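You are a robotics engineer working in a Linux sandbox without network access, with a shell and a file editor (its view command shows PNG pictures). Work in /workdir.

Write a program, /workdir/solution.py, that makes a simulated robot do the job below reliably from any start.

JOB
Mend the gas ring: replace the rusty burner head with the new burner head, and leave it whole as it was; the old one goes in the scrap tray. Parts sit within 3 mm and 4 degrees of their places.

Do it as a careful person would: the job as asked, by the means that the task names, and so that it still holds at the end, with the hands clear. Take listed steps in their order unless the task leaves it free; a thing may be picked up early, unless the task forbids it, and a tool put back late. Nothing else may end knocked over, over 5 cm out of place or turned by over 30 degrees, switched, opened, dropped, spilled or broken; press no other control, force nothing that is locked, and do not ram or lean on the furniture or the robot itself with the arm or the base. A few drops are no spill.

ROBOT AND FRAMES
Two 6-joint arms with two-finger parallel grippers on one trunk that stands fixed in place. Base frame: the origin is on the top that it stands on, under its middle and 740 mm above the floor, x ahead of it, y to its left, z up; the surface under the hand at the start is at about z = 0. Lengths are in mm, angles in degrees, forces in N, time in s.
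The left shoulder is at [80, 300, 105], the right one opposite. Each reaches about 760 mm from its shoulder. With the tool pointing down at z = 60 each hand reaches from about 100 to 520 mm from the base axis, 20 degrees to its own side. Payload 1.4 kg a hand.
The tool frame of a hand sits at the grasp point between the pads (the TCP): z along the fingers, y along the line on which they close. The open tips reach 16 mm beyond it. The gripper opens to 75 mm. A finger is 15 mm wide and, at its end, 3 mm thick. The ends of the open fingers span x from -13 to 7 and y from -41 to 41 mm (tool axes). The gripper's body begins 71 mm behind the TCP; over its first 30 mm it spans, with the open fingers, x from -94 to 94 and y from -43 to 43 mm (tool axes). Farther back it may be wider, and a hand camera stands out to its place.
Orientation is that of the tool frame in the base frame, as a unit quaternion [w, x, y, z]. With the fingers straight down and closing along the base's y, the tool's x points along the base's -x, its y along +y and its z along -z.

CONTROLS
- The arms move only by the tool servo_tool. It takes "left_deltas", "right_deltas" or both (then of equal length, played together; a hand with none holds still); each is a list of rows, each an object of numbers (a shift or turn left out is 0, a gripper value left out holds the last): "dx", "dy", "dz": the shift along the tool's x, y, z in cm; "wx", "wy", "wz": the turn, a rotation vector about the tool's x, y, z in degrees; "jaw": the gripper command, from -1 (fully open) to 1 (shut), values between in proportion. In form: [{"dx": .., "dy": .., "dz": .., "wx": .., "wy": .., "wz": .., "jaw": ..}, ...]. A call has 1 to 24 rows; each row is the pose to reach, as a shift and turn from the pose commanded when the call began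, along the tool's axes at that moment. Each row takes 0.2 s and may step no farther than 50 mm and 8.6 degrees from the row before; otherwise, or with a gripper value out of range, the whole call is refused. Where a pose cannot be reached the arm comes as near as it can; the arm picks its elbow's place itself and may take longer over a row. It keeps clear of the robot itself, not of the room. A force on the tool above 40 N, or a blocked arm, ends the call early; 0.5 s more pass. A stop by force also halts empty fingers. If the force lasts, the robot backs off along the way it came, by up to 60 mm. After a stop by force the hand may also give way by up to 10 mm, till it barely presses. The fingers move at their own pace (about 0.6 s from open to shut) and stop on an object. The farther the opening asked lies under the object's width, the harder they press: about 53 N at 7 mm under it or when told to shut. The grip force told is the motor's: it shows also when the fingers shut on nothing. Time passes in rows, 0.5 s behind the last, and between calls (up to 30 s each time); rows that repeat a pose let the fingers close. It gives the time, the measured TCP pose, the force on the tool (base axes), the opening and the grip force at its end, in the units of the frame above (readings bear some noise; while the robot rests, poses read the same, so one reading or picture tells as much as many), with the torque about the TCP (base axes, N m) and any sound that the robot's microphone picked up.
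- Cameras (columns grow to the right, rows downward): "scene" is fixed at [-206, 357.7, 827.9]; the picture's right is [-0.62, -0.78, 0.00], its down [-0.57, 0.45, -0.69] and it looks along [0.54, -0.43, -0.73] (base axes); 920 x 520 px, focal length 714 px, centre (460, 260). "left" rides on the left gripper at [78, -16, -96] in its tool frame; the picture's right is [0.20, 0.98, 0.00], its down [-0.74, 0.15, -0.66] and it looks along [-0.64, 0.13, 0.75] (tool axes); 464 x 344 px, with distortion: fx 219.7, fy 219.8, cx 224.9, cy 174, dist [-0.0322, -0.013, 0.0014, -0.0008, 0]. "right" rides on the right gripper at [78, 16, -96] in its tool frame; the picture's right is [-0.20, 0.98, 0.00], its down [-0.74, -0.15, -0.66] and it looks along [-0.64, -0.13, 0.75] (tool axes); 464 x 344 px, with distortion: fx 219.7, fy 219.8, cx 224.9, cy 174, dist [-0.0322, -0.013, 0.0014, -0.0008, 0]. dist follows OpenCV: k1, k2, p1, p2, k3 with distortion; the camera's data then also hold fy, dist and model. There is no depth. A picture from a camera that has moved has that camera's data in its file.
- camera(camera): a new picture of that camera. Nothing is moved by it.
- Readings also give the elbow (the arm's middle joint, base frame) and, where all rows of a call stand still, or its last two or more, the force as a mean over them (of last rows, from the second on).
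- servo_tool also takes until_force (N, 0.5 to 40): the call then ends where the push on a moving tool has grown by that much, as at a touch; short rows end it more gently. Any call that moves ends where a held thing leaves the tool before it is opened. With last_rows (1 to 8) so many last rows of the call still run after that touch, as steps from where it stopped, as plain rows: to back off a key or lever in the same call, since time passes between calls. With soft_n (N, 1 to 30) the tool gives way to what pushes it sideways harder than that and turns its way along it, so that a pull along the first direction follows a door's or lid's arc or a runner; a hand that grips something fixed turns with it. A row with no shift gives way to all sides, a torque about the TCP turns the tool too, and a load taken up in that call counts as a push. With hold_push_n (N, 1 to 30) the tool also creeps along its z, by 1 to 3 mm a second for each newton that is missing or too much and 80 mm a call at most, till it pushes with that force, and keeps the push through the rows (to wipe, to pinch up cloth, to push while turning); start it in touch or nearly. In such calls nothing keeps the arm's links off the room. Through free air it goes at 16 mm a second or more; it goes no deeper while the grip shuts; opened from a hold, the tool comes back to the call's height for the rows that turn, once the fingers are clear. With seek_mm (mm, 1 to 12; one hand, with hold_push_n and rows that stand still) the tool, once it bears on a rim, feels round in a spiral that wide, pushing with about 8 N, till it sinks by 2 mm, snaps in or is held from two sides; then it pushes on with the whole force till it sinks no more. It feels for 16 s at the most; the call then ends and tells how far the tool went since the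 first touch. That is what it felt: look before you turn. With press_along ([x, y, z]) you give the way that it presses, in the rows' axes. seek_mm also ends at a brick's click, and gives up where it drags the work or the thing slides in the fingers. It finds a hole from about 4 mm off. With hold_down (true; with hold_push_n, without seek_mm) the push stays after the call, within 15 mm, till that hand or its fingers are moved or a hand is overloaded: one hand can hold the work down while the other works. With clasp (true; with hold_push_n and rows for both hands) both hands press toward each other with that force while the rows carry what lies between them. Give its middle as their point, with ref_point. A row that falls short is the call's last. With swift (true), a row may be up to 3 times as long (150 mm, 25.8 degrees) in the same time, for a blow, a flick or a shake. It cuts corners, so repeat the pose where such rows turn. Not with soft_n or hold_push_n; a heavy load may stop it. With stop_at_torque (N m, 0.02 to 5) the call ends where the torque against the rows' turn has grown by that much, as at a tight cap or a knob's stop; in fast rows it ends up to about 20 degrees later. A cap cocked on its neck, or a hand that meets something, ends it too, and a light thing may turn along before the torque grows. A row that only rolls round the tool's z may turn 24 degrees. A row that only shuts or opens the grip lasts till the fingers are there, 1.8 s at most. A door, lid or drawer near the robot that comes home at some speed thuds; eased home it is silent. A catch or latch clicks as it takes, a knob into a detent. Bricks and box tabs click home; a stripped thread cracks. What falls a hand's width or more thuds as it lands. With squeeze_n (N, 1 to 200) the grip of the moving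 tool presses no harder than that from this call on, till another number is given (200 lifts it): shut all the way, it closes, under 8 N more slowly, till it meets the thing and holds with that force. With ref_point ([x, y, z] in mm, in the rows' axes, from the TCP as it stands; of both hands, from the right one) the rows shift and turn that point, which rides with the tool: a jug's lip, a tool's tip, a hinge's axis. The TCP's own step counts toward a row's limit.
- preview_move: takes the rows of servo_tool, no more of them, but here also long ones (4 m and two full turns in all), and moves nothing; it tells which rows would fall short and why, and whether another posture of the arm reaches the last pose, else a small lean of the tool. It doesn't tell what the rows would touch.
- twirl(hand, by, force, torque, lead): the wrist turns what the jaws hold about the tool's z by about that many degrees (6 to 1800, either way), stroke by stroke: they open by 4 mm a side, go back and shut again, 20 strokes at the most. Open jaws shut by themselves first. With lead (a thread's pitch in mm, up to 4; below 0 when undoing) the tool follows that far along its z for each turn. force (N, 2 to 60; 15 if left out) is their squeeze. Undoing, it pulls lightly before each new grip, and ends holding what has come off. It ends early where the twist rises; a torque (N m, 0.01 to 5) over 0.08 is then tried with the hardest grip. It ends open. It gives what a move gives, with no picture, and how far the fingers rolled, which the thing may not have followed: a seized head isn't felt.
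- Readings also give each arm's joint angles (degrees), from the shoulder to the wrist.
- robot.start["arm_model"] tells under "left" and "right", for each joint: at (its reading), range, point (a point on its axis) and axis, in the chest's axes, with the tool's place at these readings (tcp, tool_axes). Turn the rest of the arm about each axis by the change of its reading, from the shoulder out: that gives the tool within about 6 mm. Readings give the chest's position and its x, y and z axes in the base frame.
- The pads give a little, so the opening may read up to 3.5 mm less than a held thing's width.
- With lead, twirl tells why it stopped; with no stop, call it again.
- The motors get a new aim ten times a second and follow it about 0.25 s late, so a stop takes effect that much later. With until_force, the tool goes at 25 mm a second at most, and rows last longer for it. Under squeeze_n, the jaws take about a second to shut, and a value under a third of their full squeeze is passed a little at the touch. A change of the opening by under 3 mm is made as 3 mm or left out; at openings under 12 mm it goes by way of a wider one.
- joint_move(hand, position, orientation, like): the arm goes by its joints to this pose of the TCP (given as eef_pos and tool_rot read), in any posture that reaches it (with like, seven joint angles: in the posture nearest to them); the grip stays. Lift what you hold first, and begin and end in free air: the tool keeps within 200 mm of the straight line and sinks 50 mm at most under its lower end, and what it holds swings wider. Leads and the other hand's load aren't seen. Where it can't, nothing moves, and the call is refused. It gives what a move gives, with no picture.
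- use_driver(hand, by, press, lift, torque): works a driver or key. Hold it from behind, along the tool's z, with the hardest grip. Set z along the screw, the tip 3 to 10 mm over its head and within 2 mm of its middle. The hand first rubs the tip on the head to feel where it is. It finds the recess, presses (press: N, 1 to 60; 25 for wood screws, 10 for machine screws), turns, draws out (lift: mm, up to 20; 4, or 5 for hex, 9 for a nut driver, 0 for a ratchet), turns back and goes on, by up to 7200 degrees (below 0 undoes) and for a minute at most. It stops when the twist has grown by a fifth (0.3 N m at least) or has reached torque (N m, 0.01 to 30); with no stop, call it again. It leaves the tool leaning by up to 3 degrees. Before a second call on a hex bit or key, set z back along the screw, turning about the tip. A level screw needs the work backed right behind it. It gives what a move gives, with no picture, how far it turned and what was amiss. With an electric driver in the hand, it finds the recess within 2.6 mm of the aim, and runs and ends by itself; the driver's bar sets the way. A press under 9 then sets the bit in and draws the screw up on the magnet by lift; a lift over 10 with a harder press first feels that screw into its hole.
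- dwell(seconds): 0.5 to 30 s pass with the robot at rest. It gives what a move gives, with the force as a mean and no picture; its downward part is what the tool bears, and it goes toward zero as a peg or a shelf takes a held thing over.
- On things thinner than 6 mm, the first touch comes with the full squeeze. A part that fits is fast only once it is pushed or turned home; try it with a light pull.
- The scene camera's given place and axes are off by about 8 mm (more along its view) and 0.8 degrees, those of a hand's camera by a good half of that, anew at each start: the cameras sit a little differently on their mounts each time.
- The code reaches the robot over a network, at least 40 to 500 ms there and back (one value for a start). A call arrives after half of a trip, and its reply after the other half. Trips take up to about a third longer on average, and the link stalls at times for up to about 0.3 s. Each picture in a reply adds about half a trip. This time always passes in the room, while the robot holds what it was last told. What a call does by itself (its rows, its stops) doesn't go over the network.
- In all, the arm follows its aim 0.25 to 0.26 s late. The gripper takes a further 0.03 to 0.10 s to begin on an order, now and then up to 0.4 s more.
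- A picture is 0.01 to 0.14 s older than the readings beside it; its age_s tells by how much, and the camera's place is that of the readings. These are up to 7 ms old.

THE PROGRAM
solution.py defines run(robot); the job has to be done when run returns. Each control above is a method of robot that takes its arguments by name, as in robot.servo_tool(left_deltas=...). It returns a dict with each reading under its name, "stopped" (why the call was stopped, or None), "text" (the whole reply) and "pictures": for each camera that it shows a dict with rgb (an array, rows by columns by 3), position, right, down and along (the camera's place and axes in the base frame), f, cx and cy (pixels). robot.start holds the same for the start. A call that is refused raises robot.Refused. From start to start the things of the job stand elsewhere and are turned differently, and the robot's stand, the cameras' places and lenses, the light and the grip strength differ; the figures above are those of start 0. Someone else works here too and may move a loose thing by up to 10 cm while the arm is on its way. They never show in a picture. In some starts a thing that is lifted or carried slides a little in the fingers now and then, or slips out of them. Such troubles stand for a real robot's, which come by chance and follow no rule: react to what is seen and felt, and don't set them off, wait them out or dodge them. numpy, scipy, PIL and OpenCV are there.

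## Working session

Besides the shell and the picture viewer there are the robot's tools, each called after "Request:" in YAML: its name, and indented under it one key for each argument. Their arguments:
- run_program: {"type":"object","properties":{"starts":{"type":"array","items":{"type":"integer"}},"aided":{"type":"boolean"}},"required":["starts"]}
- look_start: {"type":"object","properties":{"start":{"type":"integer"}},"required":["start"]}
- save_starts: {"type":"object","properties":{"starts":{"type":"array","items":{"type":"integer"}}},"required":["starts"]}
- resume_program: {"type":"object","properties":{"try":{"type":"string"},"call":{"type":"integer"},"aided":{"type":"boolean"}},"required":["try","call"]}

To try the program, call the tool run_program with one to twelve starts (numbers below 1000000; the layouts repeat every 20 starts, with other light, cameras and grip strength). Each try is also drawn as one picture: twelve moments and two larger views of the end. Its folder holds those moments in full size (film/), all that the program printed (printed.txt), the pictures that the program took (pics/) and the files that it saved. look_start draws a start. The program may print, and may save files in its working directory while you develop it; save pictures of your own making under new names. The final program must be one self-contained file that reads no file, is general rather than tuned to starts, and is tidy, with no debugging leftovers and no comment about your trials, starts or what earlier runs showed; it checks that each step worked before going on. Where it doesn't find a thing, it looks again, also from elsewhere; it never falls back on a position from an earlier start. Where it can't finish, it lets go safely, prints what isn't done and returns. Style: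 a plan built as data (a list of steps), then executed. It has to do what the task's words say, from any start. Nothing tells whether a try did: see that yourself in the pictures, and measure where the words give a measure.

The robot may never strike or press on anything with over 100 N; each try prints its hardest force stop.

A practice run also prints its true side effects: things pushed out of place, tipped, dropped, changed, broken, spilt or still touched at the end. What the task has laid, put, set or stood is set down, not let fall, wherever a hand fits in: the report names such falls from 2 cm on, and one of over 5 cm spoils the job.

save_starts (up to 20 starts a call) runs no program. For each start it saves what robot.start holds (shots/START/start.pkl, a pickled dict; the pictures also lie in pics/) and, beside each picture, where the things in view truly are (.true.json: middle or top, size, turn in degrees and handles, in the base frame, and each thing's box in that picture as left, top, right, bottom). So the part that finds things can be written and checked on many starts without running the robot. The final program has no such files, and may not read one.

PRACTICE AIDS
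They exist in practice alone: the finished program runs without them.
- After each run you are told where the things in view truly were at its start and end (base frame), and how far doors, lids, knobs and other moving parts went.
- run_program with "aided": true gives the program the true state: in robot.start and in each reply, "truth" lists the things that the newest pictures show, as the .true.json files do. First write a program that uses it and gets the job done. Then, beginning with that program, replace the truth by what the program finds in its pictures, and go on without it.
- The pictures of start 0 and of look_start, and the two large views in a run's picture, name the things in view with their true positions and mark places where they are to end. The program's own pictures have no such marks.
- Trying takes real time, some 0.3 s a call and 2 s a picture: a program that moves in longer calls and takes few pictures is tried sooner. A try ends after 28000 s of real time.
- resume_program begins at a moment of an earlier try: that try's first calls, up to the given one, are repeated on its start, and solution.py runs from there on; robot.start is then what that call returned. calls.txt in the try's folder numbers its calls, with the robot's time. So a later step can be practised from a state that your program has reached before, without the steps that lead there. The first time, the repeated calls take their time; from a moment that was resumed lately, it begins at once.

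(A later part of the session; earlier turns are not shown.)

```bash
cd /workdir && cat src/g_plan.py src/h_sight.py
```

```text
# ---------------------------------------------------------------- choosing arms, grips and places

LEANS = (0, 8, 16, 24)
YAWS = np.arange(-80, 81, 20)
SPINS = list(range(0, 360, 10))
# How a fallen part may be laid: its tilt as it is let go and as it comes to rest, and the cost of what is left to do.
SETTINGS = ((0, 0, 0), (15, 0, 3), (90, 90, 16), (100, 90, 19), (180, 180, 50))


@dataclass
class Leg:
    """One carry by one arm."""
    cost: float
    arm: Arm = None
    grip: np.ndarray = None      # the tool's pose in the part's frame
    place: Thing = None          # where the part goes; None for the table
    target: np.ndarray = None


def cheapest(legs):
    return min(legs, key=lambda leg: leg.cost, default=Leg(np.inf))


class Planner:
    def __init__(self, bench, arms):
        self.bench, self.arms = bench, arms

    def turn_for(self, arm, part, grip, pose, place, turns=None, reluctance=0):
        """Turn a grip about the axis of a pose so that the hand has room and reach; returns (cost, turn).

        It is turned by one of these turns, else freely.
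        """
        hand = hand_points(part.opening)
        angles = np.array(turns or [*(YAWS - arm.askew(pose @ grip)), *[0] * bool(reluctance)])
        spins = turn(np.outer(angles, UP)).transpose(0, 2, 1)
        points, leans = apply(pose, apply(grip, hand) @ spins), grip[:3, 2] @ spins @ pose[2, :3]
        over_table = np.all(points[..., 2] > 0.13 * (17 - hand[:, 2]).clip(0, 100), 1) & (leans < -toward(61)[0])
        if not over_table.any():
            return np.inf, frame()
        angles, clearance = angles[over_table], self.bench.clearance(points[over_table], [part, *self.bench.members(place)])
        angles, clearance = angles[clearance > 1], clearance[clearance > 1]
        askew = np.abs([arm.askew(pose @ upright(0, angle) @ grip) for angle in angles])
        costs = (25 - clearance).clip(0) / 6 + (6 - clearance).clip(0) + askew / 60 + reluctance * (angles != 0)
        best = np.inf, 0
        for cost, angle in sorted(zip(costs[askew < 120], angles[askew < 120]))[:5]:
            turned = pose @ upright(0, angle)
            if cost < best[0] and (strain := arm.strain(turned @ grip)) < np.inf:
                points = np.vstack([apply(turned @ grip, hand), apply(turned, part.hull)])
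                raised = shifted(turned @ grip, UP * max(35, self.bench.lift(points, [part])))
                best = min(best, (cost + max(strain, arm.strain(arm.within_reach(raised) if part.fallen else raised)), angle))
        return best[0], upright(0, best[1])

    def grips(self, part):
        """The grips for a part as it is, each as (cost, grip, turns that it may be given)."""
        if part.fallen:
            depths = ((0, part.tips.fallen, 0), (0, part.tips.seated + 3, 3),
                      (180, part.tips.upside_down, 0), (180, part.tips.upside_down - 4, 3))
            return [(cost + (lean / 40) ** 2, part.grip(site, side + lean, tips), part.turns or SPINS)
                    for site in part.sites for side, tips, cost in depths for lean in range(-50, 61, 10)]
        grips = [(part.grip(site, lean, part.tips.seated), part.turns) for site in part.sites for lean in LEANS]
        grips += [(part.taken, [0])] * (part.taken is not None)
        return [(((173 - tilt_of(grip)) / part.leeway) ** 2, grip, turns) for grip, turns in grips]

    def takes(self, arm, part, pose, place):
        """The ways in which an arm can take a part from a pose, as legs that lead nowhere yet."""
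        legs = []
        for strain, grip, turns in self.grips(part):
            cost, turned = self.turn_for(arm, part, grip, pose, place, turns)
            legs.append(Leg(cost + strain, arm, turned @ grip))
        return sorted((leg for leg in legs if leg.cost < np.inf), key=lambda leg: leg.cost)

    def lead(self, takes, part, place, pose):
        """The best of these takes for setting the part down at a pose; on the gas ring, rather turned as it was."""
        turns, reluctance = SPINS if part.fallen else None, 0
        if place is self.bench.stove:
            turns, reluctance = part.turns, 6 if part.period else 2 * (part.taken is not None)
        best = Leg(np.inf)
        for take in takes:
            if take.cost < best.cost:
                cost, turned = self.turn_for(take.arm, part, take.grip, pose, place, turns, reluctance)
                best = cheapest([best, Leg(take.cost + cost, take.arm, take.grip, place, pose @ turned)])
        return best

    def lay(self, takes, part, spot):
        """The best leg that leaves a fallen part at a spot: upright, or so that the next leg can turn it further."""
        best, bearing = Leg(np.inf), takes[0].arm.bearing(spot[:3, 3])
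        for tilt, resting, rest in SETTINGS:
            for side in (90, -90) if tilt % 180 else (0,):    # across the arm's way, the hand can lean either way
                if takes[0].cost + rest < best.cost:
                    let_go, at_rest = (spot @ upright(0, bearing + side) @ part.lying(turn([0, angle, 0]))
                                       for angle in (tilt, resting))
                    leg = self.lead(takes, part, None, let_go)
                    leg.cost += rest + (self.sequel(part, at_rest) if resting and leg.cost + rest < best.cost else 0)
                    best = cheapest([best, leg])
        return best

    def sequel(self, part, pose):
        """The cost of taking a part from a pose with a hand that leans far enough to turn it by a quarter."""
        leans, tips = ((140, 220), part.tips.upside_down) if tilt_of(pose) > 135 else ((-50, 50), part.tips.fallen)
        return min(16, *(self.turn_for(arm, part, part.grip(site, lean, tips), pose, None, part.turns or SPINS)[0]
                         for arm in self.arms for site in part.sites for lean in leans))

    def spots(self, part, users):
        """Free places on the table for these arms, the best first, each with its cost."""
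        points = grid(np.arange(100, 560, 12), np.arange(-SIDE, SIDE, 12))
        room = self.bench.room(points, [part]) - part.radius
        cost = np.where(room > 18, (50 + 60 * part.fallen - room).clip(0) / 16, np.inf)
        cost += np.linalg.norm(points - part.pose[:3, 3], axis=1) / 250 + (np.abs(points[:, 1]) + 110 - SIDE).clip(0) / 30
        for arm in self.arms:
            reach = np.linalg.norm(points - arm.base, axis=1)
            if arm in users:
                cost += np.where((reach > 215) & (reach < 530), ((reach - 320) / 130) ** 2, np.inf)
            else:
                cost += (600 - reach).clip(0) / (280 if part.fallen else 70)
        while cost.min() < np.inf:
            best = cost.argmin()
            yield cost[best], frame(points[best])
            cost[np.linalg.norm(points - points[best], axis=1) < 30 + 15 * part.fallen] = np.inf

    def to_table(self, takes, part, place=None):
        """A leg to a free place; with a place to go on to, one where the other arm can take over."""
        best = Leg(np.inf)
        if not takes:
            return best
        users = [arm for arm in self.arms if place or arm is takes[0].arm]
        for cost, spot in islice(self.spots(part, users), 30):
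            if cost + takes[0].cost + 1 > best.cost:
                break
            leg = self.lay(takes, part, spot) if part.fallen else self.lead(takes, part, None, spot)
            for arm in users:
                if arm is not takes[0].arm and leg.cost + cost < best.cost:
                    cost += self.lead(self.takes(arm, part, spot, None), part, place, self.bench.target(part, place)).cost
            leg.cost += cost
            best = cheapest([best, leg])
        return best

    def best_leg(self, part, place, takes):
        """The carry that starts a part on its way to a place (None: the table), given each arm's takes."""
        leg, place = Leg(np.inf), None if part.fallen else place
        if place:
            leg = cheapest(self.lead(ways, part, place, self.bench.target(part, place)) for ways in takes)
        if leg.cost > 5:
            leg = cheapest([leg] + [self.to_table(ways, part, place) for ways in takes])
        if leg.cost == np.inf and place:
            leg = cheapest(self.to_table(ways, part) for ways in takes)
        if leg.cost == np.inf:
            raise Failure(f"no hand has the room and reach to move the {part.name}")
        return leg

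    def all_takes(self, part, arms):
        return [self.takes(arm, part, part.pose, self.bench.stove if part in self.bench.stack else None) for arm in arms]

    def next_leg(self, part, place, arms):
        return self.best_leg(part, place, self.all_takes(part, arms))

    def onward(self, arm, place):
        """The carry for what an arm holds, as it holds it."""
        return self.best_leg(arm.load, place, [[Leg(0.0, arm, inverse(arm.held))]])

    def blocker(self, part):
        """The neighbour that has to make room first, if no hand can get at a part."""
        bench = self.bench
        if part in bench.stack or any(self.all_takes(part, self.arms)):
            return None
        gaps = {other: bench.distances([other], apply(part.pose, part.hull))[0].min() for other in bench.parts
                if other is not part and other not in bench.stack[:-1] and not bench.is_at(other, bench.tray)}
        return min((other for other in gaps if gaps[other] < 45), key=gaps.get, default=None)


# ---------------------------------------------------------------- getting about and seeing

FOUND = 0.45    # score of a fit from which a thing counts as seen where it is expected
SURE = 0.6      # from which it does anywhere
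CLEAR = 0.67    # and from which no better fit is sought


class Lookout:
    """The robot as it moves over the bench and looks at what is there."""

    def __init__(self, robot):
        self.robot, self.readings = robot, dict(robot.start)
        self.arms = [Arm(robot, side, self.readings) for side in ("left", "right")]
        self.bench = Bench([arm.base for arm in self.arms])

    # -- getting about

    def bulk(self, arm):
        """Points round the hand and its load, in the tool's frame."""
        points = hand_points(arm.read("finger_gap"))
        return np.vstack([points, apply(arm.held, arm.load.hull)]) if arm.load else points

    def passable(self, arm, pose):
        """A pose, moved off the arm's own foot and raised till the hand is over everything."""
        bulk = self.bulk(arm)
        nearest = np.linalg.norm((apply(pose, bulk) - arm.base)[:, :2], axis=1).min()
        pose = shifted(pose, toward(arm.bearing(pose[:3, 3])) * max(0, FOOT + 12 - nearest))
        return shifted(pose, UP * self.bench.lift(apply(pose, bulk), [arm.load]))

    def go(self, arm, goal):
        """Take the hand over everything to a pose, or to as near above it as is safe."""
        start = arm.pose()
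        first, last = (wrap(hand_angles(pose) - [arm.bearing(pose[:3, 3]), 0, 0]) for pose in (start, goal))
        inner = min(240, apart(start[:3, 3], arm.base), apart(goal[:3, 3], arm.base))
        path = []
        for share in np.linspace(0, 1, int(max(apart(start[:3, 3], goal[:3, 3]) / 18, np.linalg.norm(last - first) / 5)) + 2):
            point = start[:3, 3] + share * (goal[:3, 3] - start[:3, 3])
            bearing = arm.bearing(point)
            point += toward(bearing) * max(0, inner - apart(point, arm.base))
            path.append(self.passable(arm, frame([*point[:2], 0], hand_down(*first + share * (last - first) + [bearing, 0, 0]))))
        heights = np.array([pose[2, 3] for pose in path])
        heights = np.maximum(heights, np.maximum(np.r_[heights[1:], 0], np.r_[0, heights[:-1]]))
        heights[-1] = max(heights[-1], goal[2, 3])
        heights[0] = max(heights[0], min(start[2, 3], heights.max()))
        heights = np.minimum(np.maximum.accumulate(heights), np.maximum.accumulate(heights[::-1])[::-1])
        steps = np.arange(len(path))
        heights = (heights - 14 * np.abs(steps[:, None] - steps)).max(1)
        path = [arm.within_reach(frame([*pose[:2, 3], height], pose[:3, :3])) for pose, height in zip(path, heights)]
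        for _ in range(3):
            if arm.pose()[2, 3] < path[0][2, 3] - 5:
                arm.move(path[0], pace=12)
        arm.move(*path[1:])
        if np.abs(nudge_of(inverse(arm.pose()) @ path[-1]) / [30, 30, 30, 12, 12, 12]).max() > 1:
            raise Failure(f"the {arm.side} hand did not get where it was to go")

    def rest(self, arm, angle=20, reach=250):
        """Take a hand up and out of the way."""
        bearing = angle * np.sign(arm.base[1])
        goal = frame(arm.base + reach * toward(bearing) + 185 * UP, hand_down(bearing, 16))
        if apart(arm.pose()[:3, 3], goal[:3, 3]) > 30:
            self.go(arm, goal)

    def make_way(self, arm):
        for other in self.arms:
            if other is not arm:
                self.rest(other)

    def view(self, thing, points, height, arm=None, unlike=None):
        """Bring an open hand to where its camera has a free view of points on a thing; returns that arm.

        unlike: the place of a camera whose view of them it is to differ from.
        """
        centre, options = points.mean(0), []
        arm = arm or min(self.arms, key=lambda arm: apart(arm.base, centre))
        self.make_way(arm)
        if arm.read("finger_gap") < 65:
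            arm.jaws(75)
        for askew, (lean, beyond, cost) in product((0, 45, -45, 85, -85), ((12, -25, 0), (0, 10, 0.6), (0, 45, 1.2))):
            yaw = arm.bearing(centre) + askew
            point = centre + beyond * toward(yaw) + height * UP
            point -= toward(arm.bearing(point)) * max(0, apart(point, arm.base) - 480)
            goal = arm.within_reach(self.passable(arm, frame(point, hand_down(yaw, lean))))
            cost += abs(askew) / 70 + np.linalg.norm(goal[:3, 3] - point) / 50 + 20 * (arm.strain(goal) == np.inf)
            cost += 20 * (self.bench.clearance(apply(goal, self.bulk(arm)), []) < -2) + max(0, 150 - apart(point, (0, 0))) / 10
            if unlike is not None:
                cost += max(0, 5 - 8 * np.linalg.norm(unit(unlike - centre) - unit((goal @ arm.mount)[:3, 3] - centre)))
            options.append((cost - 8 * self.in_sight(arm, goal, thing, points).mean(), goal))
        for _, goal in sorted(options, key=lambda option: option[0])[:4]:
            with suppress(Failure):
                self.go(arm, goal)
                return arm
        raise Failure(f"the {arm.side} hand got to no view of the {thing.name}")

    # -- seeing

    def in_the_way(self, arm, skip, pose=None):
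        """What may hide things from a hand's camera, as (shape, pose) in its frame."""
        pose = arm.pose() if pose is None else pose
        eye = inverse(pose @ arm.mount)
        others = [(thing.shape, eye @ thing.pose) for thing in self.bench.standing([arm.load, *skip])
                  if self.bench.distances([thing], pose[None, :3, 3])[0].min() < 200 and not thing.lost]
        if arm.load and arm.load not in skip:
            others.append((arm.load.shape, inverse(arm.mount) @ arm.held))
        return others + [arm.hand_in_view()]

    def in_sight(self, arm, pose, thing, points):
        """Which points on a thing a hand's camera would see well with the hand at this pose."""
        points = apply(inverse(pose @ arm.mount), points)
        seen = (points[:, 2] > 20) & (np.linalg.norm(points, axis=1) < 380) & arm.lens.contains(arm.lens.project(points), 8)
        seen[seen] = ~hidden_by(self.in_the_way(arm, self.bench.members(thing), pose), points[seen])
        return seen

    def get_bearings(self):
        """Find how the cameras sit on the hands, and where the things stand."""
        for arm in self.arms:
            picture = arm.lens
            for posture in ((20, 250), (-25, 260), (45, 300), None):
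                if arm.calibrate(picture):
                    break
                if not posture:
                    raise Failure(f"the {arm.side} camera does not show the fingers")
                self.rest(arm, *posture)
                picture = arm.snap()
        self.survey([thing for thing in self.bench.things.values() if thing not in self.bench.stack])
        stove = self.bench.stove
        self.look_at(self.view(stove, stove.pose[:3, 3] + circle(40, 12, 100), 65), stove)

    def survey(self, things):
        """Find standing things anywhere on the table, with the arms in one posture after another."""
        scores = dict.fromkeys(things, 0.3)
        for posture in (None, (20, 250), (-25, 260), (-50, 230), (0, 330)):
            for arm in self.arms if posture else ():
                self.rest(arm, *posture)
            for arm in (None, *self.arms) if posture else (None,):
                picture = arm.snap() if arm else Picture(self.robot.camera(camera="scene")["pictures"]["scene"])
                for thing in things:
                    if scores[thing] < SURE:
                        scores[thing] = self.find_anywhere(thing, picture, arm, scores[thing])
                if min(scores.values()) >= SURE:
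                    return
        for thing in things:
            if scores[thing] <= 0.3:
                raise Failure(f"the {thing.name} was not found")

    def find_anywhere(self, thing, picture, arm, to_beat):
        """Look for a standing thing all over the table; returns the best score that it has had."""
        camera, shape, board = arm.camera() if arm else picture.told, self.bench.shape_of(thing), thing is self.bench.leaflet
        others = [(other.shape, inverse(camera) @ other.pose) for other in self.bench.standing(self.bench.members(thing))]
        places = grid(np.arange(400, 701, 120) if board else np.arange(110, 601, 120), np.arange(-480, 481, 120))
        fit = seek(picture, camera, shape, thing.period, places, 60, [10, 10, 4, 1.5, 1.5, 6 if thing.period else 0.01],
                   others + [arm.hand_in_view()] if arm else others, np.arange(-114, -65, 6) if board else None)
        if fit.score <= to_beat or fit.count < max(45, len(shape.edges) / 10):
            return to_beat
        pose = camera @ fit.pose
        self.bench.note(thing, upright([*pose[:2, 3], 0], heading(pose[:3, 0])), 45)
        return fit.score

    def fit_near(self, arm, picture, thing, pose, reach, spread):
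        """The fit of a thing that should have about this pose; spread is (aside, up, tilt)."""
        aside, up, tilt = spread
        return hunt(picture, self.bench.shape_of(thing), [inverse(arm.camera()) @ pose], reach,
                    [aside, aside, up, tilt, tilt, 4 if thing.period else 0.01], self.in_the_way(arm, self.bench.members(thing)))

    def recognise(self, arm, picture, thing):
        """Look for a thing round its last place; if it stands upright, correct the arm by it."""
        camera, spread = arm.camera(), (8, 8, 6) if thing.fallen else (10, 6, 2.5)
        fits = [self.fit_near(arm, picture, thing, thing.pose, 16, spread)]
        if not fits[0].holds(CLEAR):
            steps = np.diag([0, 0, 8, 4, 4, 0])[2:5]
            fits += [self.fit_near(arm, picture, thing, thing.pose @ nudge(step), 26, spread) for step in (*steps, *-steps)]
        if not thing.fallen and (thing.doubt or not any(fit.holds(CLEAR) for fit in fits)):
            span = np.arange(-100, 101, 50)
            fits.append(seek(picture, camera, self.bench.shape_of(thing), thing.period, thing.pose[:3, 3] + grid(span, span), 26,
                             [10, 10, 6, 2.5, 2.5, 5 if thing.period else 0.01], self.in_the_way(arm, self.bench.members(thing))))
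        fit = max((fit for fit in fits if fit.holds(FOUND)), key=lambda fit: fit.merit(FOUND), default=None)
        if fit and thing.fallen:
            self.bench.note(thing, self.bench.at_rest(thing, camera @ fit.pose, camera[:3, 3]))
        elif fit:
            self.bench.note(thing, arm.learn(fit, thing.pose[2, 3]))
        return fit is not None

    def measure_load(self, arm, picture):
        """See how the part sits in the fingers now."""
        part = arm.load
        if not arm.has_load():
            raise Failure(f"the {part.name} has left the fingers")
        unmoved = refine(picture, part.shape, inverse(arm.mount) @ arm.held, [0.01] * 6, self.in_the_way(arm, [part]), (1.5,))
        fit = self.fit_near(arm, picture, part, arm.pose() @ arm.held, 9, (3, 2, min(part.radius / 12, 4)))
        if fit.score > max(FOUND, unmoved.score + 0.1):
            arm.held = arm.mount @ fit.pose

    def look_at(self, arm, thing):
        """Find a thing from where the hand is, else from farther off; returns how far it was off."""
        before, doubt, start = thing.pose, thing.doubt, arm.pose()
        ahead, aside = toward(arm.bearing(start[:3, 3])), toward(arm.bearing(start[:3, 3]) + 90)
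        shifts = [] if thing in self.bench.parts else [50 * UP - 30 * ahead, *(70 * UP - 90 * ahead + 60 * aside * side for side in (1, -1))]
        for shift in (None, *shifts):
            if shift is not None:
                self.go(arm, shifted(start, shift))
            picture = arm.snap()
            if arm.load:
                self.measure_load(arm, picture)
            if self.recognise(arm, picture, thing):
                shift = thing.pose[:3, 3] - before[:3, 3]
                if doubt > 30 and thing is self.bench.stove:
                    self.bench.shift_doubtful(shift)
                return float(np.linalg.norm(shift))
        if thing in self.bench.parts:
            self.bench.lose(thing, thing.pose)
        else:
            self.survey([thing])
        raise Failure(f"the {thing.name} was not where it had been")

    def is_bare(self, arm, picture, point, radius):
        """Whether the table shows no edges round a point."""
        span = np.arange(-radius, radius + 1, 2.0)
        points = grid(span, span)
        points = apply(inverse(arm.camera()), points[np.linalg.norm(points, axis=1) < radius] + [*point[:2], 0])
        pixels = np.round(picture.project(points)).astype(int)
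        covered = cv2.dilate((picture.cover(self.in_the_way(arm, [])).min(0) < 400).astype(np.uint8), np.ones((17, 17), np.uint8))
        column, row = pixels[picture.contains(pixels)].T
        slopes = np.linalg.norm(picture.slopes(2)[row, column], axis=2)[covered[row, column] == 0]
        return np.sum((slopes > [0.17, 0.16, 0.06, 0.06, 0.06]).any(1)) < 12

    # -- finding what has fallen

    def either_way_up(self, arm, picture, part, fit):
        """A part's fit, or that of the part turned over if that is the better one."""
        flipped = arm.camera() @ fit.pose @ frame(UP * (part.height + 2), turn([180, 0, 0]))
        return max(fit, self.fit_near(arm, picture, part, flipped, 6, (8, 8, 12)), key=lambda fit: fit.merit(FOUND))

    def spot(self, arm, picture, part, places):
        """The fit of a part that lies anyhow with its middle near one of these places; None if it is not there."""
        camera, others, coloured = arm.camera(), self.in_the_way(arm, [part]), picture.coloured(part.colour)
        light, dark = picture.cover(others)
        weights = coloured * np.select([dark < light, light < np.inf], [0.3, 0.6], 1)    # known things count less
        lying, fits = [part.lying(rotation) for rotation in part.attitudes()], []
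        reach, spread = 8 + part.radius / 3, [8, 8, 8, 12, 12, 6 if part.period else 0.01]
        for place in places[patches(picture, weights, apply(inverse(camera), places), part.radius, 7)]:
            sight, floor = place - camera[:3, 3], place[2] - part.height / 2
            middles = [place + sight * (floor + part.middle(pose)[2] - place[2]) / min(sight[2], -20) for pose in lying]
            poses = [inverse(camera) @ shifted(pose, [*middle[:2], floor]) for pose, middle in zip(lying, middles)]
            fit = hunt(picture, part.shape, poses, reach, spread, others, 12)
            fits.append(self.either_way_up(arm, picture, part, fit))
        for fit in sorted(fits, key=Fit.merit, reverse=True):
            pose = camera @ fit.pose
            if (fit.score > FOUND and fit.count >= 40 and fit.score + fill(picture, part.shape, fit.pose, others, coloured) > 1.3
                    and self.bench.may_rest(part, part.middle(pose)[None], apply(pose, part.hull)[:, 2].min())[0]):
                return fit
        return None

    def search(self, part):
        """Look for a lost part, first where it is likeliest; what seems to be it is looked at again from close by."""
        places = self.bench.resting_places(part)
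        chance = (np.linalg.norm((places - part.pose[:3, 3])[:, :2], axis=1) + 60) ** -3
        chance[np.min([np.linalg.norm(places - arm.base, axis=1) for arm in self.arms], 0) > 620] = 0
        for _ in range(16):
            likeliest = places[chance.argmax()]
            arm = self.view(part, likeliest + circle(part.radius, 12), 110)
            seen = self.in_sight(arm, arm.pose(), part, places)
            fit = self.spot(arm, arm.snap(), part, places[seen])
            if fit and self.confirm(part, arm.camera(), fit, places):
                return
            chance[seen | (np.linalg.norm(places - likeliest, axis=1) < 40)] *= 0.02
        raise Failure(f"the {part.name} was not found")

    def confirm(self, part, camera, fit, places):
        """Whether a part is where a camera seemed to see it; it is noted once two views agree on how it lies."""
        for _ in range(4):
            pose, stove = camera @ fit.pose, self.bench.stove
            middle = part.middle(pose)
            arm = self.view(part, apply(pose, part.hull), 25 + part.radius, unlike=camera[:3, 3])
            picture = arm.snap()
            if apart(middle, stove.pose[:3, 3]) < 170:
                self.recognise(arm, picture, stove)
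            camera = arm.camera()
            fit = self.spot(arm, picture, part, places[np.linalg.norm((places - middle)[:, :2], axis=1) < 45])
            guesses = [(self.bench.target(part, stove), 8, (4, 2, 2))] * (apart(middle, stove.pose[:3, 3]) < 25)
            for guess in guesses + [(pose, 16, (10, 10, 3))] * bool(fit):
                same = self.fit_near(arm, picture, part, *guess)
                if same.holds(FOUND) and not (fit and 0.88 * fit.merit() > same.merit()):
                    self.bench.judge(part, camera, same.pose)
                    return True
            if not fit:
                break
        return False
```

```bash
cd /workdir && cat src/i_job.py; cat exp/dbg.py; cat tools/snap.py tools/mk.sh tools/ed.py tools/ev.sh tools/lg.sh tools/showfit.py; cat exp/inj.py exp/flip.py
```

```text
# ---------------------------------------------------------------- handling the parts

class Job(Lookout):
    def __init__(self, robot):
        super().__init__(robot)
        self.planner = Planner(self.bench, self.arms)

    @staticmethod
    def backed_off(part, tool, beyond):
        """A gripping pose, drawn back till the fingertips are that far clear of the part."""
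        if part.fallen:
            return tool @ frame(-UP * (20 + beyond))
        return shifted(tool, UP * (part.height - part.tips.seated + beyond))

    def line_up(self, part, place):
        """Bring open fingers just over a part; returns the arm and the grip."""
        leg = self.planner.next_leg(part, place, self.arms)
        arm, seen_as = leg.arm, self.bench.stove if part in self.bench.stack else part

        def shows(pose):
            return seen_as is not part or self.in_sight(arm, pose, part, apply(part.pose, part.hull)).mean() > 0.55

        self.make_way(arm)
        arm.jaws(max(part.opening, 50))
        above = self.passable(arm, self.backed_off(part, part.pose @ leg.grip, 30))
        if shows(above):
            self.go(arm, above)
        else:
            self.view(part, apply(part.pose, part.hull), 25 + part.radius, arm)
        self.look_at(arm, seen_as)
        grip = self.planner.next_leg(part, place, [arm]).grip
        arm.jaws(part.opening)
        for _ in range(4):
            hover = self.backed_off(part, part.pose @ grip, 8)
            miss = nudge_of(inverse(arm.pose()) @ hover)
            if apart(hover[:3, 3], arm.pose()[:3, 3]) > 12 or np.linalg.norm(miss[3:]) > 15:
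                self.go(arm, hover)
            arm.settle(hover, 1.5)
            if (not shows(hover) or self.look_at(arm, seen_as) < 4) and apart(hover[:3, 3], arm.pose()[:3, 3]) < 6:
                return arm, grip
        raise Failure(f"the fingers could not be lined up with the {part.name}")

    def pick(self, part, place):
        """Take a part on its way to a place; returns the arm that has it."""
        arm, grip = self.line_up(part, place)
        part.taken = None if part.fallen else grip
        if self.bench.is_at(part, None):
            grip = shifted(grip, UP * (part.tips.standing - part.tips.seated))
        goal = part.pose @ grip
        self.bench.unseat(part)
        arm.load, arm.held = part, inverse(grip)
        arm.move(goal, pace=4)
        if arm.settle(goal, 1.6, 3) > 4.5 or abs(arm.jaws(0) - part.width) > 4:
            self.let_go(arm, lost=True)
            raise Failure(f"the fingers did not shut on the {part.name}")
        if part.fallen:
            arm.move(shifted(arm.pose(), self.way_out(part)), pace=4)
        arm.move(shifted(arm.pose(), UP * (part.entry + 10)), pace=6)
        self.measure_load(arm, arm.snap())
        return arm

    def way_out(self, part):
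        """The shift that takes a fallen part from under the parts on the gas ring."""
        outward = (part.middle(part.pose) - self.bench.stove.pose[:3, 3]) * [1, 1, 0]
        points = apply(inverse(self.bench.stove.pose), apply(part.pose, part.hull))
        under = points[points[:, 2] < 85] if self.bench.stack and np.linalg.norm(outward) > 35 else points[:0]
        return unit(outward) * (42 - np.linalg.norm(under[:, :2], axis=1)).max(initial=0) + UP

    def aim(self, arm, leg):
        """Bring the part just above its target; returns the pose at which it will stand there."""
        part, place = arm.load, leg.place
        rise, play = (UP * (part.entry + 8), 1.2) if place is self.bench.stove else (UP * 14, 3)
        above = shifted(leg.target @ inverse(arm.held), UP * 35)
        self.go(arm, above @ frame([35 * (place is self.bench.tray), 0, 0]))    # from farther back, all of the tray shows
        if place is None:
            picture, middle = arm.snap(), part.middle(leg.target)
            self.measure_load(arm, picture)
            if not self.is_bare(arm, picture, middle, part.radius + 10):
                self.bench.bar(frame(middle), part.radius)
                raise Failure(f"the place for the {part.name} is not bare")
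            arm.settle(shifted(leg.target @ inverse(arm.held), rise), 2)
            return leg.target
        turned = inverse(self.bench.target(part, place)) @ leg.target
        for play in play + 0.3 * np.arange(6):
            if self.look_at(arm, place) > 25:
                leg = self.planner.onward(arm, place)
                if leg.place is not place:
                    break
                turned = inverse(self.bench.target(part, place)) @ leg.target
            target = self.bench.target(part, place) @ turned
            hover = shifted(target @ inverse(arm.held), rise)
            miss = nudge_of(inverse(shifted(target, rise)) @ arm.pose() @ arm.held)
            if np.abs(miss / [play, play, 4, 2.5, 2.5, 1.5 if part.period else 10]).max() < 1:
                return target
            if np.hypot(*miss[:2]) > 12 or abs(miss[5]) > 15:
                self.go(arm, hover)
            arm.settle(hover)
        raise Failure(f"the {part.name} could not be lined up with the {place.name}")

    def lower(self, arm, target):
        """Ease the part down till it stands, and take the push off; returns how far above its target it is."""
        start = arm.pose()
        goal = shifted(target @ inverse(arm.held), -UP)
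        arm.move(goal, pace=4)
        asked = start[2, 3] - goal[2, 3]
        for _ in range(4):
            before, asked = arm.pose(), asked + 2
            arm.move(shifted(before, -2 * UP), pace=4)
            if before[2, 3] - arm.pose()[2, 3] < 0.7:
                break
        above = (arm.pose() @ arm.held)[2, 3] - target[2, 3]
        arm.move(shifted(arm.pose(), UP * (asked - start[2, 3] + arm.pose()[2, 3] - 1)), pace=4)
        return above

    def let_go(self, arm, lost=False):
        """Open the fingers, only a little at first so that they catch on nothing, and draw back."""
        part, arm.load = arm.load, None
        if lost:
            self.bench.lose(part, arm.pose() @ arm.held)
        else:
            arm.jaws(arm.read("finger_gap") + 6)
            arm.settle(arm.pose() @ frame(-8 * UP), 3)
        arm.jaws(part.opening)
        arm.move(self.backed_off(part, arm.pose(), 15), pace=8)

    def put(self, leg):
        arm, part = leg.arm, leg.arm.load
        target = self.aim(arm, leg)
        if self.lower(arm, target) > (min(part.entry - 2, 8) if leg.place is self.bench.stove else 7):
            arm.move(shifted(arm.pose(), UP * (part.entry + 8)), pace=6)
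            if leg.place is None:
                self.bench.bar(frame(part.middle(target)), part.radius)
            raise Failure(f"the {part.name} did not go down to its place")
        if not arm.has_load():
            raise Failure(f"the {part.name} has left the fingers")
        part.pose = target
        self.let_go(arm)
        self.check(arm, part, leg.place)

    def check(self, arm, part, place):
        """See that a part is as it was put, and on the gas ring that the others still are."""
        arm.jaws(70)
        picture, expected = arm.snap(), {part: part.pose}
        if place:
            self.recognise(arm, picture, place)
            expected = {other: self.bench.target(other, place) for other in [*self.bench.members(place)[1:], part]}
            self.bench.note(part, expected[part])
        for other, pose in expected.items():
            fit = self.fit_near(arm, picture, other, pose, 8, (4, 2, 6 if other.fallen and tilt_of(pose) > 45 else 2.5))
            if other is part and fit.score > FOUND and (place or self.either_way_up(arm, picture, part, fit) is fit):
                self.bench.judge(part, arm.camera(), fit.pose)
            elif other is part or fit.count > 60 and fit.score < 0.3:
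                self.bench.lose(other, pose)

    def carry(self, part, place):
        """Move a part one leg of its way to a thing or (None) to a free place on the table."""
        self.put(self.planner.onward(self.pick(part, place), place))

    def recover(self):
        """Set down what is still held, and find what is lost."""
        for arm in self.arms:
            if arm.has_load():
                self.put(self.planner.onward(arm, None))
            elif arm.load:
                self.let_go(arm, lost=True)
        for part in self.bench.parts:
            if part.lost:
                self.search(part)

    def withdraw(self, arm):
        """Take a hand away; what it still holds is set down right where it is."""
        if arm.has_load():
            pose = arm.pose() @ arm.held
            points = apply(pose, arm.load.hull)
            self.lower(arm, shifted(pose, UP * (self.bench.floor(points, 3, [arm.load]) - points[:, 2]).max()))
        if arm.load:
            self.let_go(arm, lost=True)
        self.rest(arm)


# ---------------------------------------------------------------- the plan

WHOLE = ("new burner head", "flame ring", "burner cap", "pan support")    # the mended gas ring, from below
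SCRAP = "rusty burner head"
PATIENCE = 10                                                             # tries for one and the same step or trouble

Step = namedtuple("Step", "part place")    # a place of None is a free one on the table


def make_plan(job):
    """The steps that are left, as the parts now stand."""
    bench = job.bench
    whole, scrap = [bench.things[name] for name in WHOLE], bench.things[SCRAP]
    right = len(list(takewhile(lambda pair: pair[0] is pair[1], zip(whole, bench.stack))))
    scrapped = bench.is_at(scrap, bench.tray)
    fallen = [part for part in bench.parts if part.fallen and not (part is scrap and scrapped)]
    steps = ([Step(part, None) for part in sorted(fallen, key=lambda part: -part.middle(part.pose)[2])]
             + [Step(part, None) for part in reversed(bench.stack[right:]) if part is not scrap]
             + [Step(scrap, bench.tray)] * (not scrapped)
             + [Step(part, bench.stove) for part in whole[right:]])
    blocker = steps and job.planner.blocker(steps[0].part)
    return [Step(blocker, None), *steps] if blocker else steps


def execute(job):
    """Work off the plan, which is brought up to date after each carry; returns the steps that are left."""
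    plan, tries = None, Counter()
    while max(tries.values(), default=0) < PATIENCE:
        try:
            if plan is None:
                job.get_bearings()
            job.recover()
            plan = make_plan(job)
            if not plan:
                break
            tries[plan[0]] += 1
            job.carry(*plan[0])
        except Failure as trouble:
            print(f"Trouble: {trouble}.")
            tries[str(trouble)] += 2
    return plan


def run(robot):
    job = Job(robot)
    left = execute(job)
    for arm in job.arms:
        try:
            job.withdraw(arm)
        except Failure as trouble:
            print(f"Not done: the {arm.side} hand may not be clear, as {trouble}.")
    if left is None:
        print("Not done: the whole job, as its things were not found.")
    for part, place in left or ():
        print(f"Not done: the {part.name} is still to go to the {place.name if place else 'table'}.")


import pickle, traceback, time as _time
np.set_printoptions(precision=1,suppress=True,linewidth=220)
INJECT=[0,0,()]; RNG=[None]
LOG=[]; OUT=open('log.txt','w'); REC=[None]
def say(*a): print(f'[{REC[0].n} t{REC[0].clock:.0f}]',*a,file=OUT,flush=True)
class Rec:
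    def __init__(s,r): s.r=r; s.start=r.start; s.Refused=r.Refused; s.truth=r.start.get('truth'); s.n=RESUME[0]['n'] if RESUME[0] else 0; s.clock=0; LOG.extend([('start',dict(r.start))]+[('x',{})]*s.n)
    def __getattr__(s,k):
        def f(**kw):
            cut=None
            for a in JOB[0].arms if JOB[0] and k=='servo_tool' and INJECT[1] else ():
                rows=kw.get(a.side+'_deltas')
                if rows and a.has_load() and 'jaw' not in rows[0] and (not INJECT[2] or a.load.name in INJECT[2]) and not a.load.fallen:
                    hit=np.flatnonzero(RNG[0].random(len(rows))<INJECT[0])
                    if len(hit) and len(rows)>4: cut=a; kw={a.side+'_deltas':rows[:hit[0]+1]}
            if cut:
                s.r.servo_tool(**kw); s.r.servo_tool(**{cut.side+'_deltas':[{'jaw':float(1-(cut.load.width+14)/37.6)}]*2}); s.n+=2; LOG.extend([('x',{})]*2)
                kw={cut.side+'_deltas':[{'jaw':1.0}]*2}
            rep=getattr(s.r,k)(**kw); s.n+=1
            if cut: INJECT[1]-=1; rep=dict(rep); rep['stopped']='INJECTED drop'; print('injected',cut.load.name,(cut.pose()@cut.held)[:3,3].round())
            s.truth0=0; s.truth=rep.get('truth',s.truth); s.clock=rep.get('clock',s.clock)
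            extra=[x for x in rep if 'reach' in x or 'sound' in x or 'heard' in x]
            if rep.get('stopped') or extra: say('  !!',k,rep.get('stopped'),{x:rep[x] for x in extra})
            LOG.append((k,{**rep,'_args':kw})); return rep
        return f
def _truth(name):
    t=[t for t in (REC[0].truth or []) if t['name']==name and 'centre' in t]
    return f"truth {t[0]['centre']} yaw {t[0]['yaw']} tilt {t[0]['tilt']} z {t[0]['foot_top_z']}" if t else ''
def _fmt(x):
    if isinstance(x,(Thing,)): return x.name
    if isinstance(x,Arm): return x.side
    if isinstance(x,(Picture,)) or isinstance(x,np.ndarray) and x.ndim==2 and x.shape!=(4,4): return ''
    if isinstance(x,tuple): return ','.join(map(_fmt,x))
    if isinstance(x,Leg): return f'Leg({x.cost:.1f} {x.arm.side} lean {180-tilt_of(x.grip):.0f} -> {x.place.name if x.place else x.target[:2,3]} tilt {tilt_of(x.target):.0f})'
    if isinstance(x,Fit): return f'Fit({x.score:.2f} n{x.count} w{np.linalg.eigvalsh(x.weight[:2,:2])[0]:.0f})'
    if isinstance(x,np.ndarray) and x.shape==(4,4): return f'{x[:3,3]} yaw{heading(x[:3,0]):.1f} tilt{tilt_of(x):.1f}'
    if isinstance(x,(float,np.floating)): return f'{x:.2f}'
    if isinstance(x,list): return ','.join(map(_fmt,x))
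    return str(x)
def _wrap(cls,name,after=None):
    if not hasattr(cls,name): return
    fn=getattr(cls,name)
    def g(self,*a,**k):
        CTX.append(name)
        try: r=fn(self,*a,**k)
        except Failure as e:
            if not getattr(e,'said',0): e.said=1; say('FAILURE in',name,e)
            raise
        finally: CTX.pop()
        if name!='fit_near' or CTX[-1] in('check','confirm'): say(name,*map(_fmt,a[:1] if name in('judge','confirm') else a),'=>',_fmt(r),after(self,*a) if after else '')
        return r
    setattr(cls,name,g)
LAST=[None]; _hunt=hunt
def hunt(picture,shape,poses,reach,spread,others=(),keep=3):
    f=_hunt(picture,shape,poses,reach,spread,others,keep); LAST[0]=f
    if REC[0]: FITS.append((len(LOG)-1,_name(shape),f.pose,f.score,f.count,[(_name(o),p) for o,p in others],poses[0],spread,next((c for c in CTX[::-1] if c!='fit_near'),'')))
    return f
FITS=[]; CTX=[]; JOB=[None]
def _name(shape):
    for t in JOB[0].bench.things.values():
        if t.shape is shape: return t.name
    if len(shape.lathes)>=2: return ('stove',[(p.name) for p in JOB[0].bench.stack])
    return 'hand' if not len(shape.edges) else 'fingers'
_ji=Job.__init__
def _init(s,r): JOB[0]=s; _ji(s,r)
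Job.__init__=_init
def _st(a): return f"at {a.pose()[:3,3]} F{a.read('force')} gap {a.read('finger_gap')}"
_wrap(Job,'find_anywhere',lambda s,t,*a:_fmt(t.pose) if t.pose is not None else '')
_wrap(Job,'recognise',lambda s,a,p,t:f'{_fmt(LAST[0])} {_fmt(t.pose)} resid {nudge_of(inverse(t.pose)@a.camera()@LAST[0].pose)} {_truth(t.name if t is not s.bench.stove else "gas ring")}')
_wrap(Job,'measure_load',lambda s,a,p:f'{_fmt(LAST[0])} {_fmt(a.pose()@a.held)} held {nudge_of(a.held)[:3]} gap {a.read("finger_gap")} {_truth(a.load.name)}')
_wrap(Job,'lower',lambda s,a,t:_st(a)); _wrap(Job,'go',lambda s,a,g:_st(a)); _wrap(Job,'is_bare'); _wrap(Job,'pick'); _wrap(Job,'put'); _wrap(Job,'carry')
_wrap(Planner,'next_leg'); _wrap(Planner,'onward'); _wrap(Arm,'calibrate',lambda s,p:_fmt(LAST[0])); _wrap(Arm,'jaws',lambda s,g:_st(s)); _wrap(Arm,'settle')
for _n in ('check','search','confirm','let_go','spot','fit_near','line_up'): _wrap(Job,_n)
_wrap(Bench,'judge',lambda s,p,c,x:f"{'FALLEN' if p.fallen else 'seated' if p in s.stack else 'standing'} {nudge_of(inverse(s.target(p,s.stove))@c@x) if p in s.stack else p.middle(p.pose)} tilt {tilt_of(c@x):.0f} {_truth(p.name)}"); _wrap(Bench,'lose')
import copy
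_mp=make_plan; RESUME=[None]
def snapshot(job):
    return dict(arms=[dict(error=a.error,doubt=a.doubt,mount=a.mount) for a in job.arms],stack=[p.name for p in job.bench.stack],
        things={n:{k:getattr(t,k) for k in('pose','doubt','fallen','lost','taken') if hasattr(t,k)} for n,t in job.bench.things.items()})
def restore(job,S):
    for a,d in zip(job.arms,S['arms']): a.__dict__.update(d)
    for n,d in S['things'].items(): job.bench.things[n].__dict__.update(d)
    job.bench.stack=[job.bench.things[n] for n in S['stack']]
SNAPS={}
def make_plan(job):
    SNAPS[REC[0].n]=copy.deepcopy(snapshot(job)); pickle.dump(SNAPS,open('snaps.pkl','wb')); p=_mp(job); say('plan',_fmt([tuple(x) for x in p[:2]]),len(p)); return p
_gb=Job.get_bearings
Job.get_bearings=lambda s: restore(s,RESUME[0]['snap']) if RESUME[0] else _gb(s)
_run=run
def run(robot):
    if RESUME[0]:
        class _R:
            start={**RESUME[0]['start'],**robot.start,'arm_model':RESUME[0]['start']['arm_model'],'pictures':RESUME[0]['start']['pictures']}
            def __getattr__(s,k): return getattr(_robot,k)
        _robot,robot=robot,_R()
    REC[0]=Rec(robot); RNG[0]=np.random.default_rng(int(abs(robot.start['left_eef_pos'][0]*1000+robot.start['right_eef_pos'][2]*10)))
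    try: _run(REC[0])
    except Exception:
        say(traceback.format_exc()); print(traceback.format_exc()[-400:])
    finally: pickle.dump(LOG,open('log.pkl','wb')); pickle.dump(FITS,open('fits.pkl','wb'))
from eng import *
import time
np.set_printoptions(precision=1,suppress=True,linewidth=200)
class R: pass
def job_at(run,n):
    S=pickle.load(open(f'/workdir/runs/{run}/snaps.pkl','rb')); S=S[max(k for k in S if k<=n)]; L=pickle.load(open(f'/workdir/runs/{run}/log.pkl','rb'))
    r=R(); r.start=dict(L[0][1]); job=Job(r)
    for _,x in L[1:n+1]: job.readings.update(x)
    for a,d in zip(job.arms,S['arms']): a.__dict__.update(d)
    for k,d in S['things'].items(): job.bench.things[k].__dict__.update(d)
    job.bench.stack=[job.bench.things[k] for k in S['stack']]
    return job,L
def show(leg,p):
    m=p.middle(leg.target); return f'{leg.arm.side[0].upper()} {leg.cost:.1f} t{tilt_of(leg.target):.0f} l{180-tilt_of(p.pose@leg.grip):.0f}/{180-tilt_of(leg.target@leg.grip):.0f} ({m[0]:.0f},{m[1]:.0f})'
#!/bin/bash
# mk.sh [extra files]: build solution.py
cd /workdir; cat src/[a-z]_*.py "$@" > solution.py; python -m py_compile solution.py
def sub(f,a,b,c=1):
    f='/workdir/'+f; s=open(f).read(); assert a in s,(f,a); open(f,'w').write(s.replace(a,b,c))
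def between(f,a,b,new):
    """replace from the start of a up to the start of b (None: end)"""
    f='/workdir/'+f; s=open(f).read(); i=s.index(a); j=len(s) if b is None else s.index(b,i+1); open(f,'w').write(s[:i]+new+s[j:])
#!/bin/bash
# ev.sh run : events
grep -E "^\[[0-9]+ t[0-9]+\] (pick|judge|lose|FAILURE|  !!|search|confirm|lower)" /workdir/runs/$1/log.txt | grep -vE "${2:-^$}" | sed -E 's/ => None//; s/ +/ /g; s/burner //g; s/\.0([],])/\1/g; s/; the commanded pose is now the measured one//; s/\(the readings are from after the stop\)//' | cut -c1-${W:-190}
#!/bin/bash
# lg.sh run pattern before after [max]
grep -m ${5:-1} -B$3 -A$4 -E "$2" /workdir/runs/$1/log.txt | sed -E 's/ => None//; s/; the commanded pose is now the measured one//; s/ +/ /g; s/\.0([],])/\1/g; s/burner //g; s/\(the readings are from after the stop\)//' | cut -c1-${W:-215}
from eng import *
# showfit.py run call[:name] ... : last fit at these calls
run=sys.argv[1]; _,L,F=next(runs(run)); ims=[]
def shp(n):
    if isinstance(n,tuple):
        b=Bench([]); b.stack=[b.things[x] for x in n[1]]; return b.shape_of(b.stove)
    return SH[n]
for a in sys.argv[2:]:
    c,_,nm=a.partition(':'); c=int(c); rep=L[c][1]; h=list(rep['pictures'])[0]; pic=Picture(rep['pictures'][h])
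    gap=next(r[h+'_finger_gap'] for _,r in L[c::-1] if h+'_finger_gap' in r) if h!='scene' else 70
    xs=[x for x in F if x[0]==c and nm in str(x[1]) and (nm=='stove' or not nm or not isinstance(x[1],tuple))]
    items=[(shp(x[1]),x[2],[(make_hand(gap) if n=='hand' else shp(n),p) for n,p in x[5]]) for x in xs[-1:]] if nm!='-' else []
    im=draw(pic,items,sc=int(__import__('os').environ.get('SC',1))); cv2.putText(im,a+(' %.2f'%xs[-1][3] if xs else ''),(3,15),0,0.5,(255,255,0),1); ims.append(im)
sheet(ims,int(__import__('os').environ.get('COLS',3)))
INJECT[:]=[0.02,3,()]
_mp2=make_plan; PH=[0,0]; _S=SETTINGS
def make_plan(job):
    global SETTINGS
    b=job.bench
    if PH[0]==0 and len(b.stack)>1: return _mp2(job)
    PH[0]=max(PH[0],1); PH[1]+=1
    if PH[0]==1:
        for p in (b.things['flame ring'],b.things['burner cap']):
            if tilt_of(p.pose)<150 and PH[1]<8:
                SETTINGS=((180,0),(165,3),(-165,3),(100,9),(-100,9),(90,10),(-90,10),(80,12),(-80,12)); p.fallen=True; p.taken=None; _mp2(job); return [Step(p,None)]
        SETTINGS=_S; PH[0]=2; say('FLIPPED')
    return _mp2(job) if any(p.fallen for p in b.parts) else []
```

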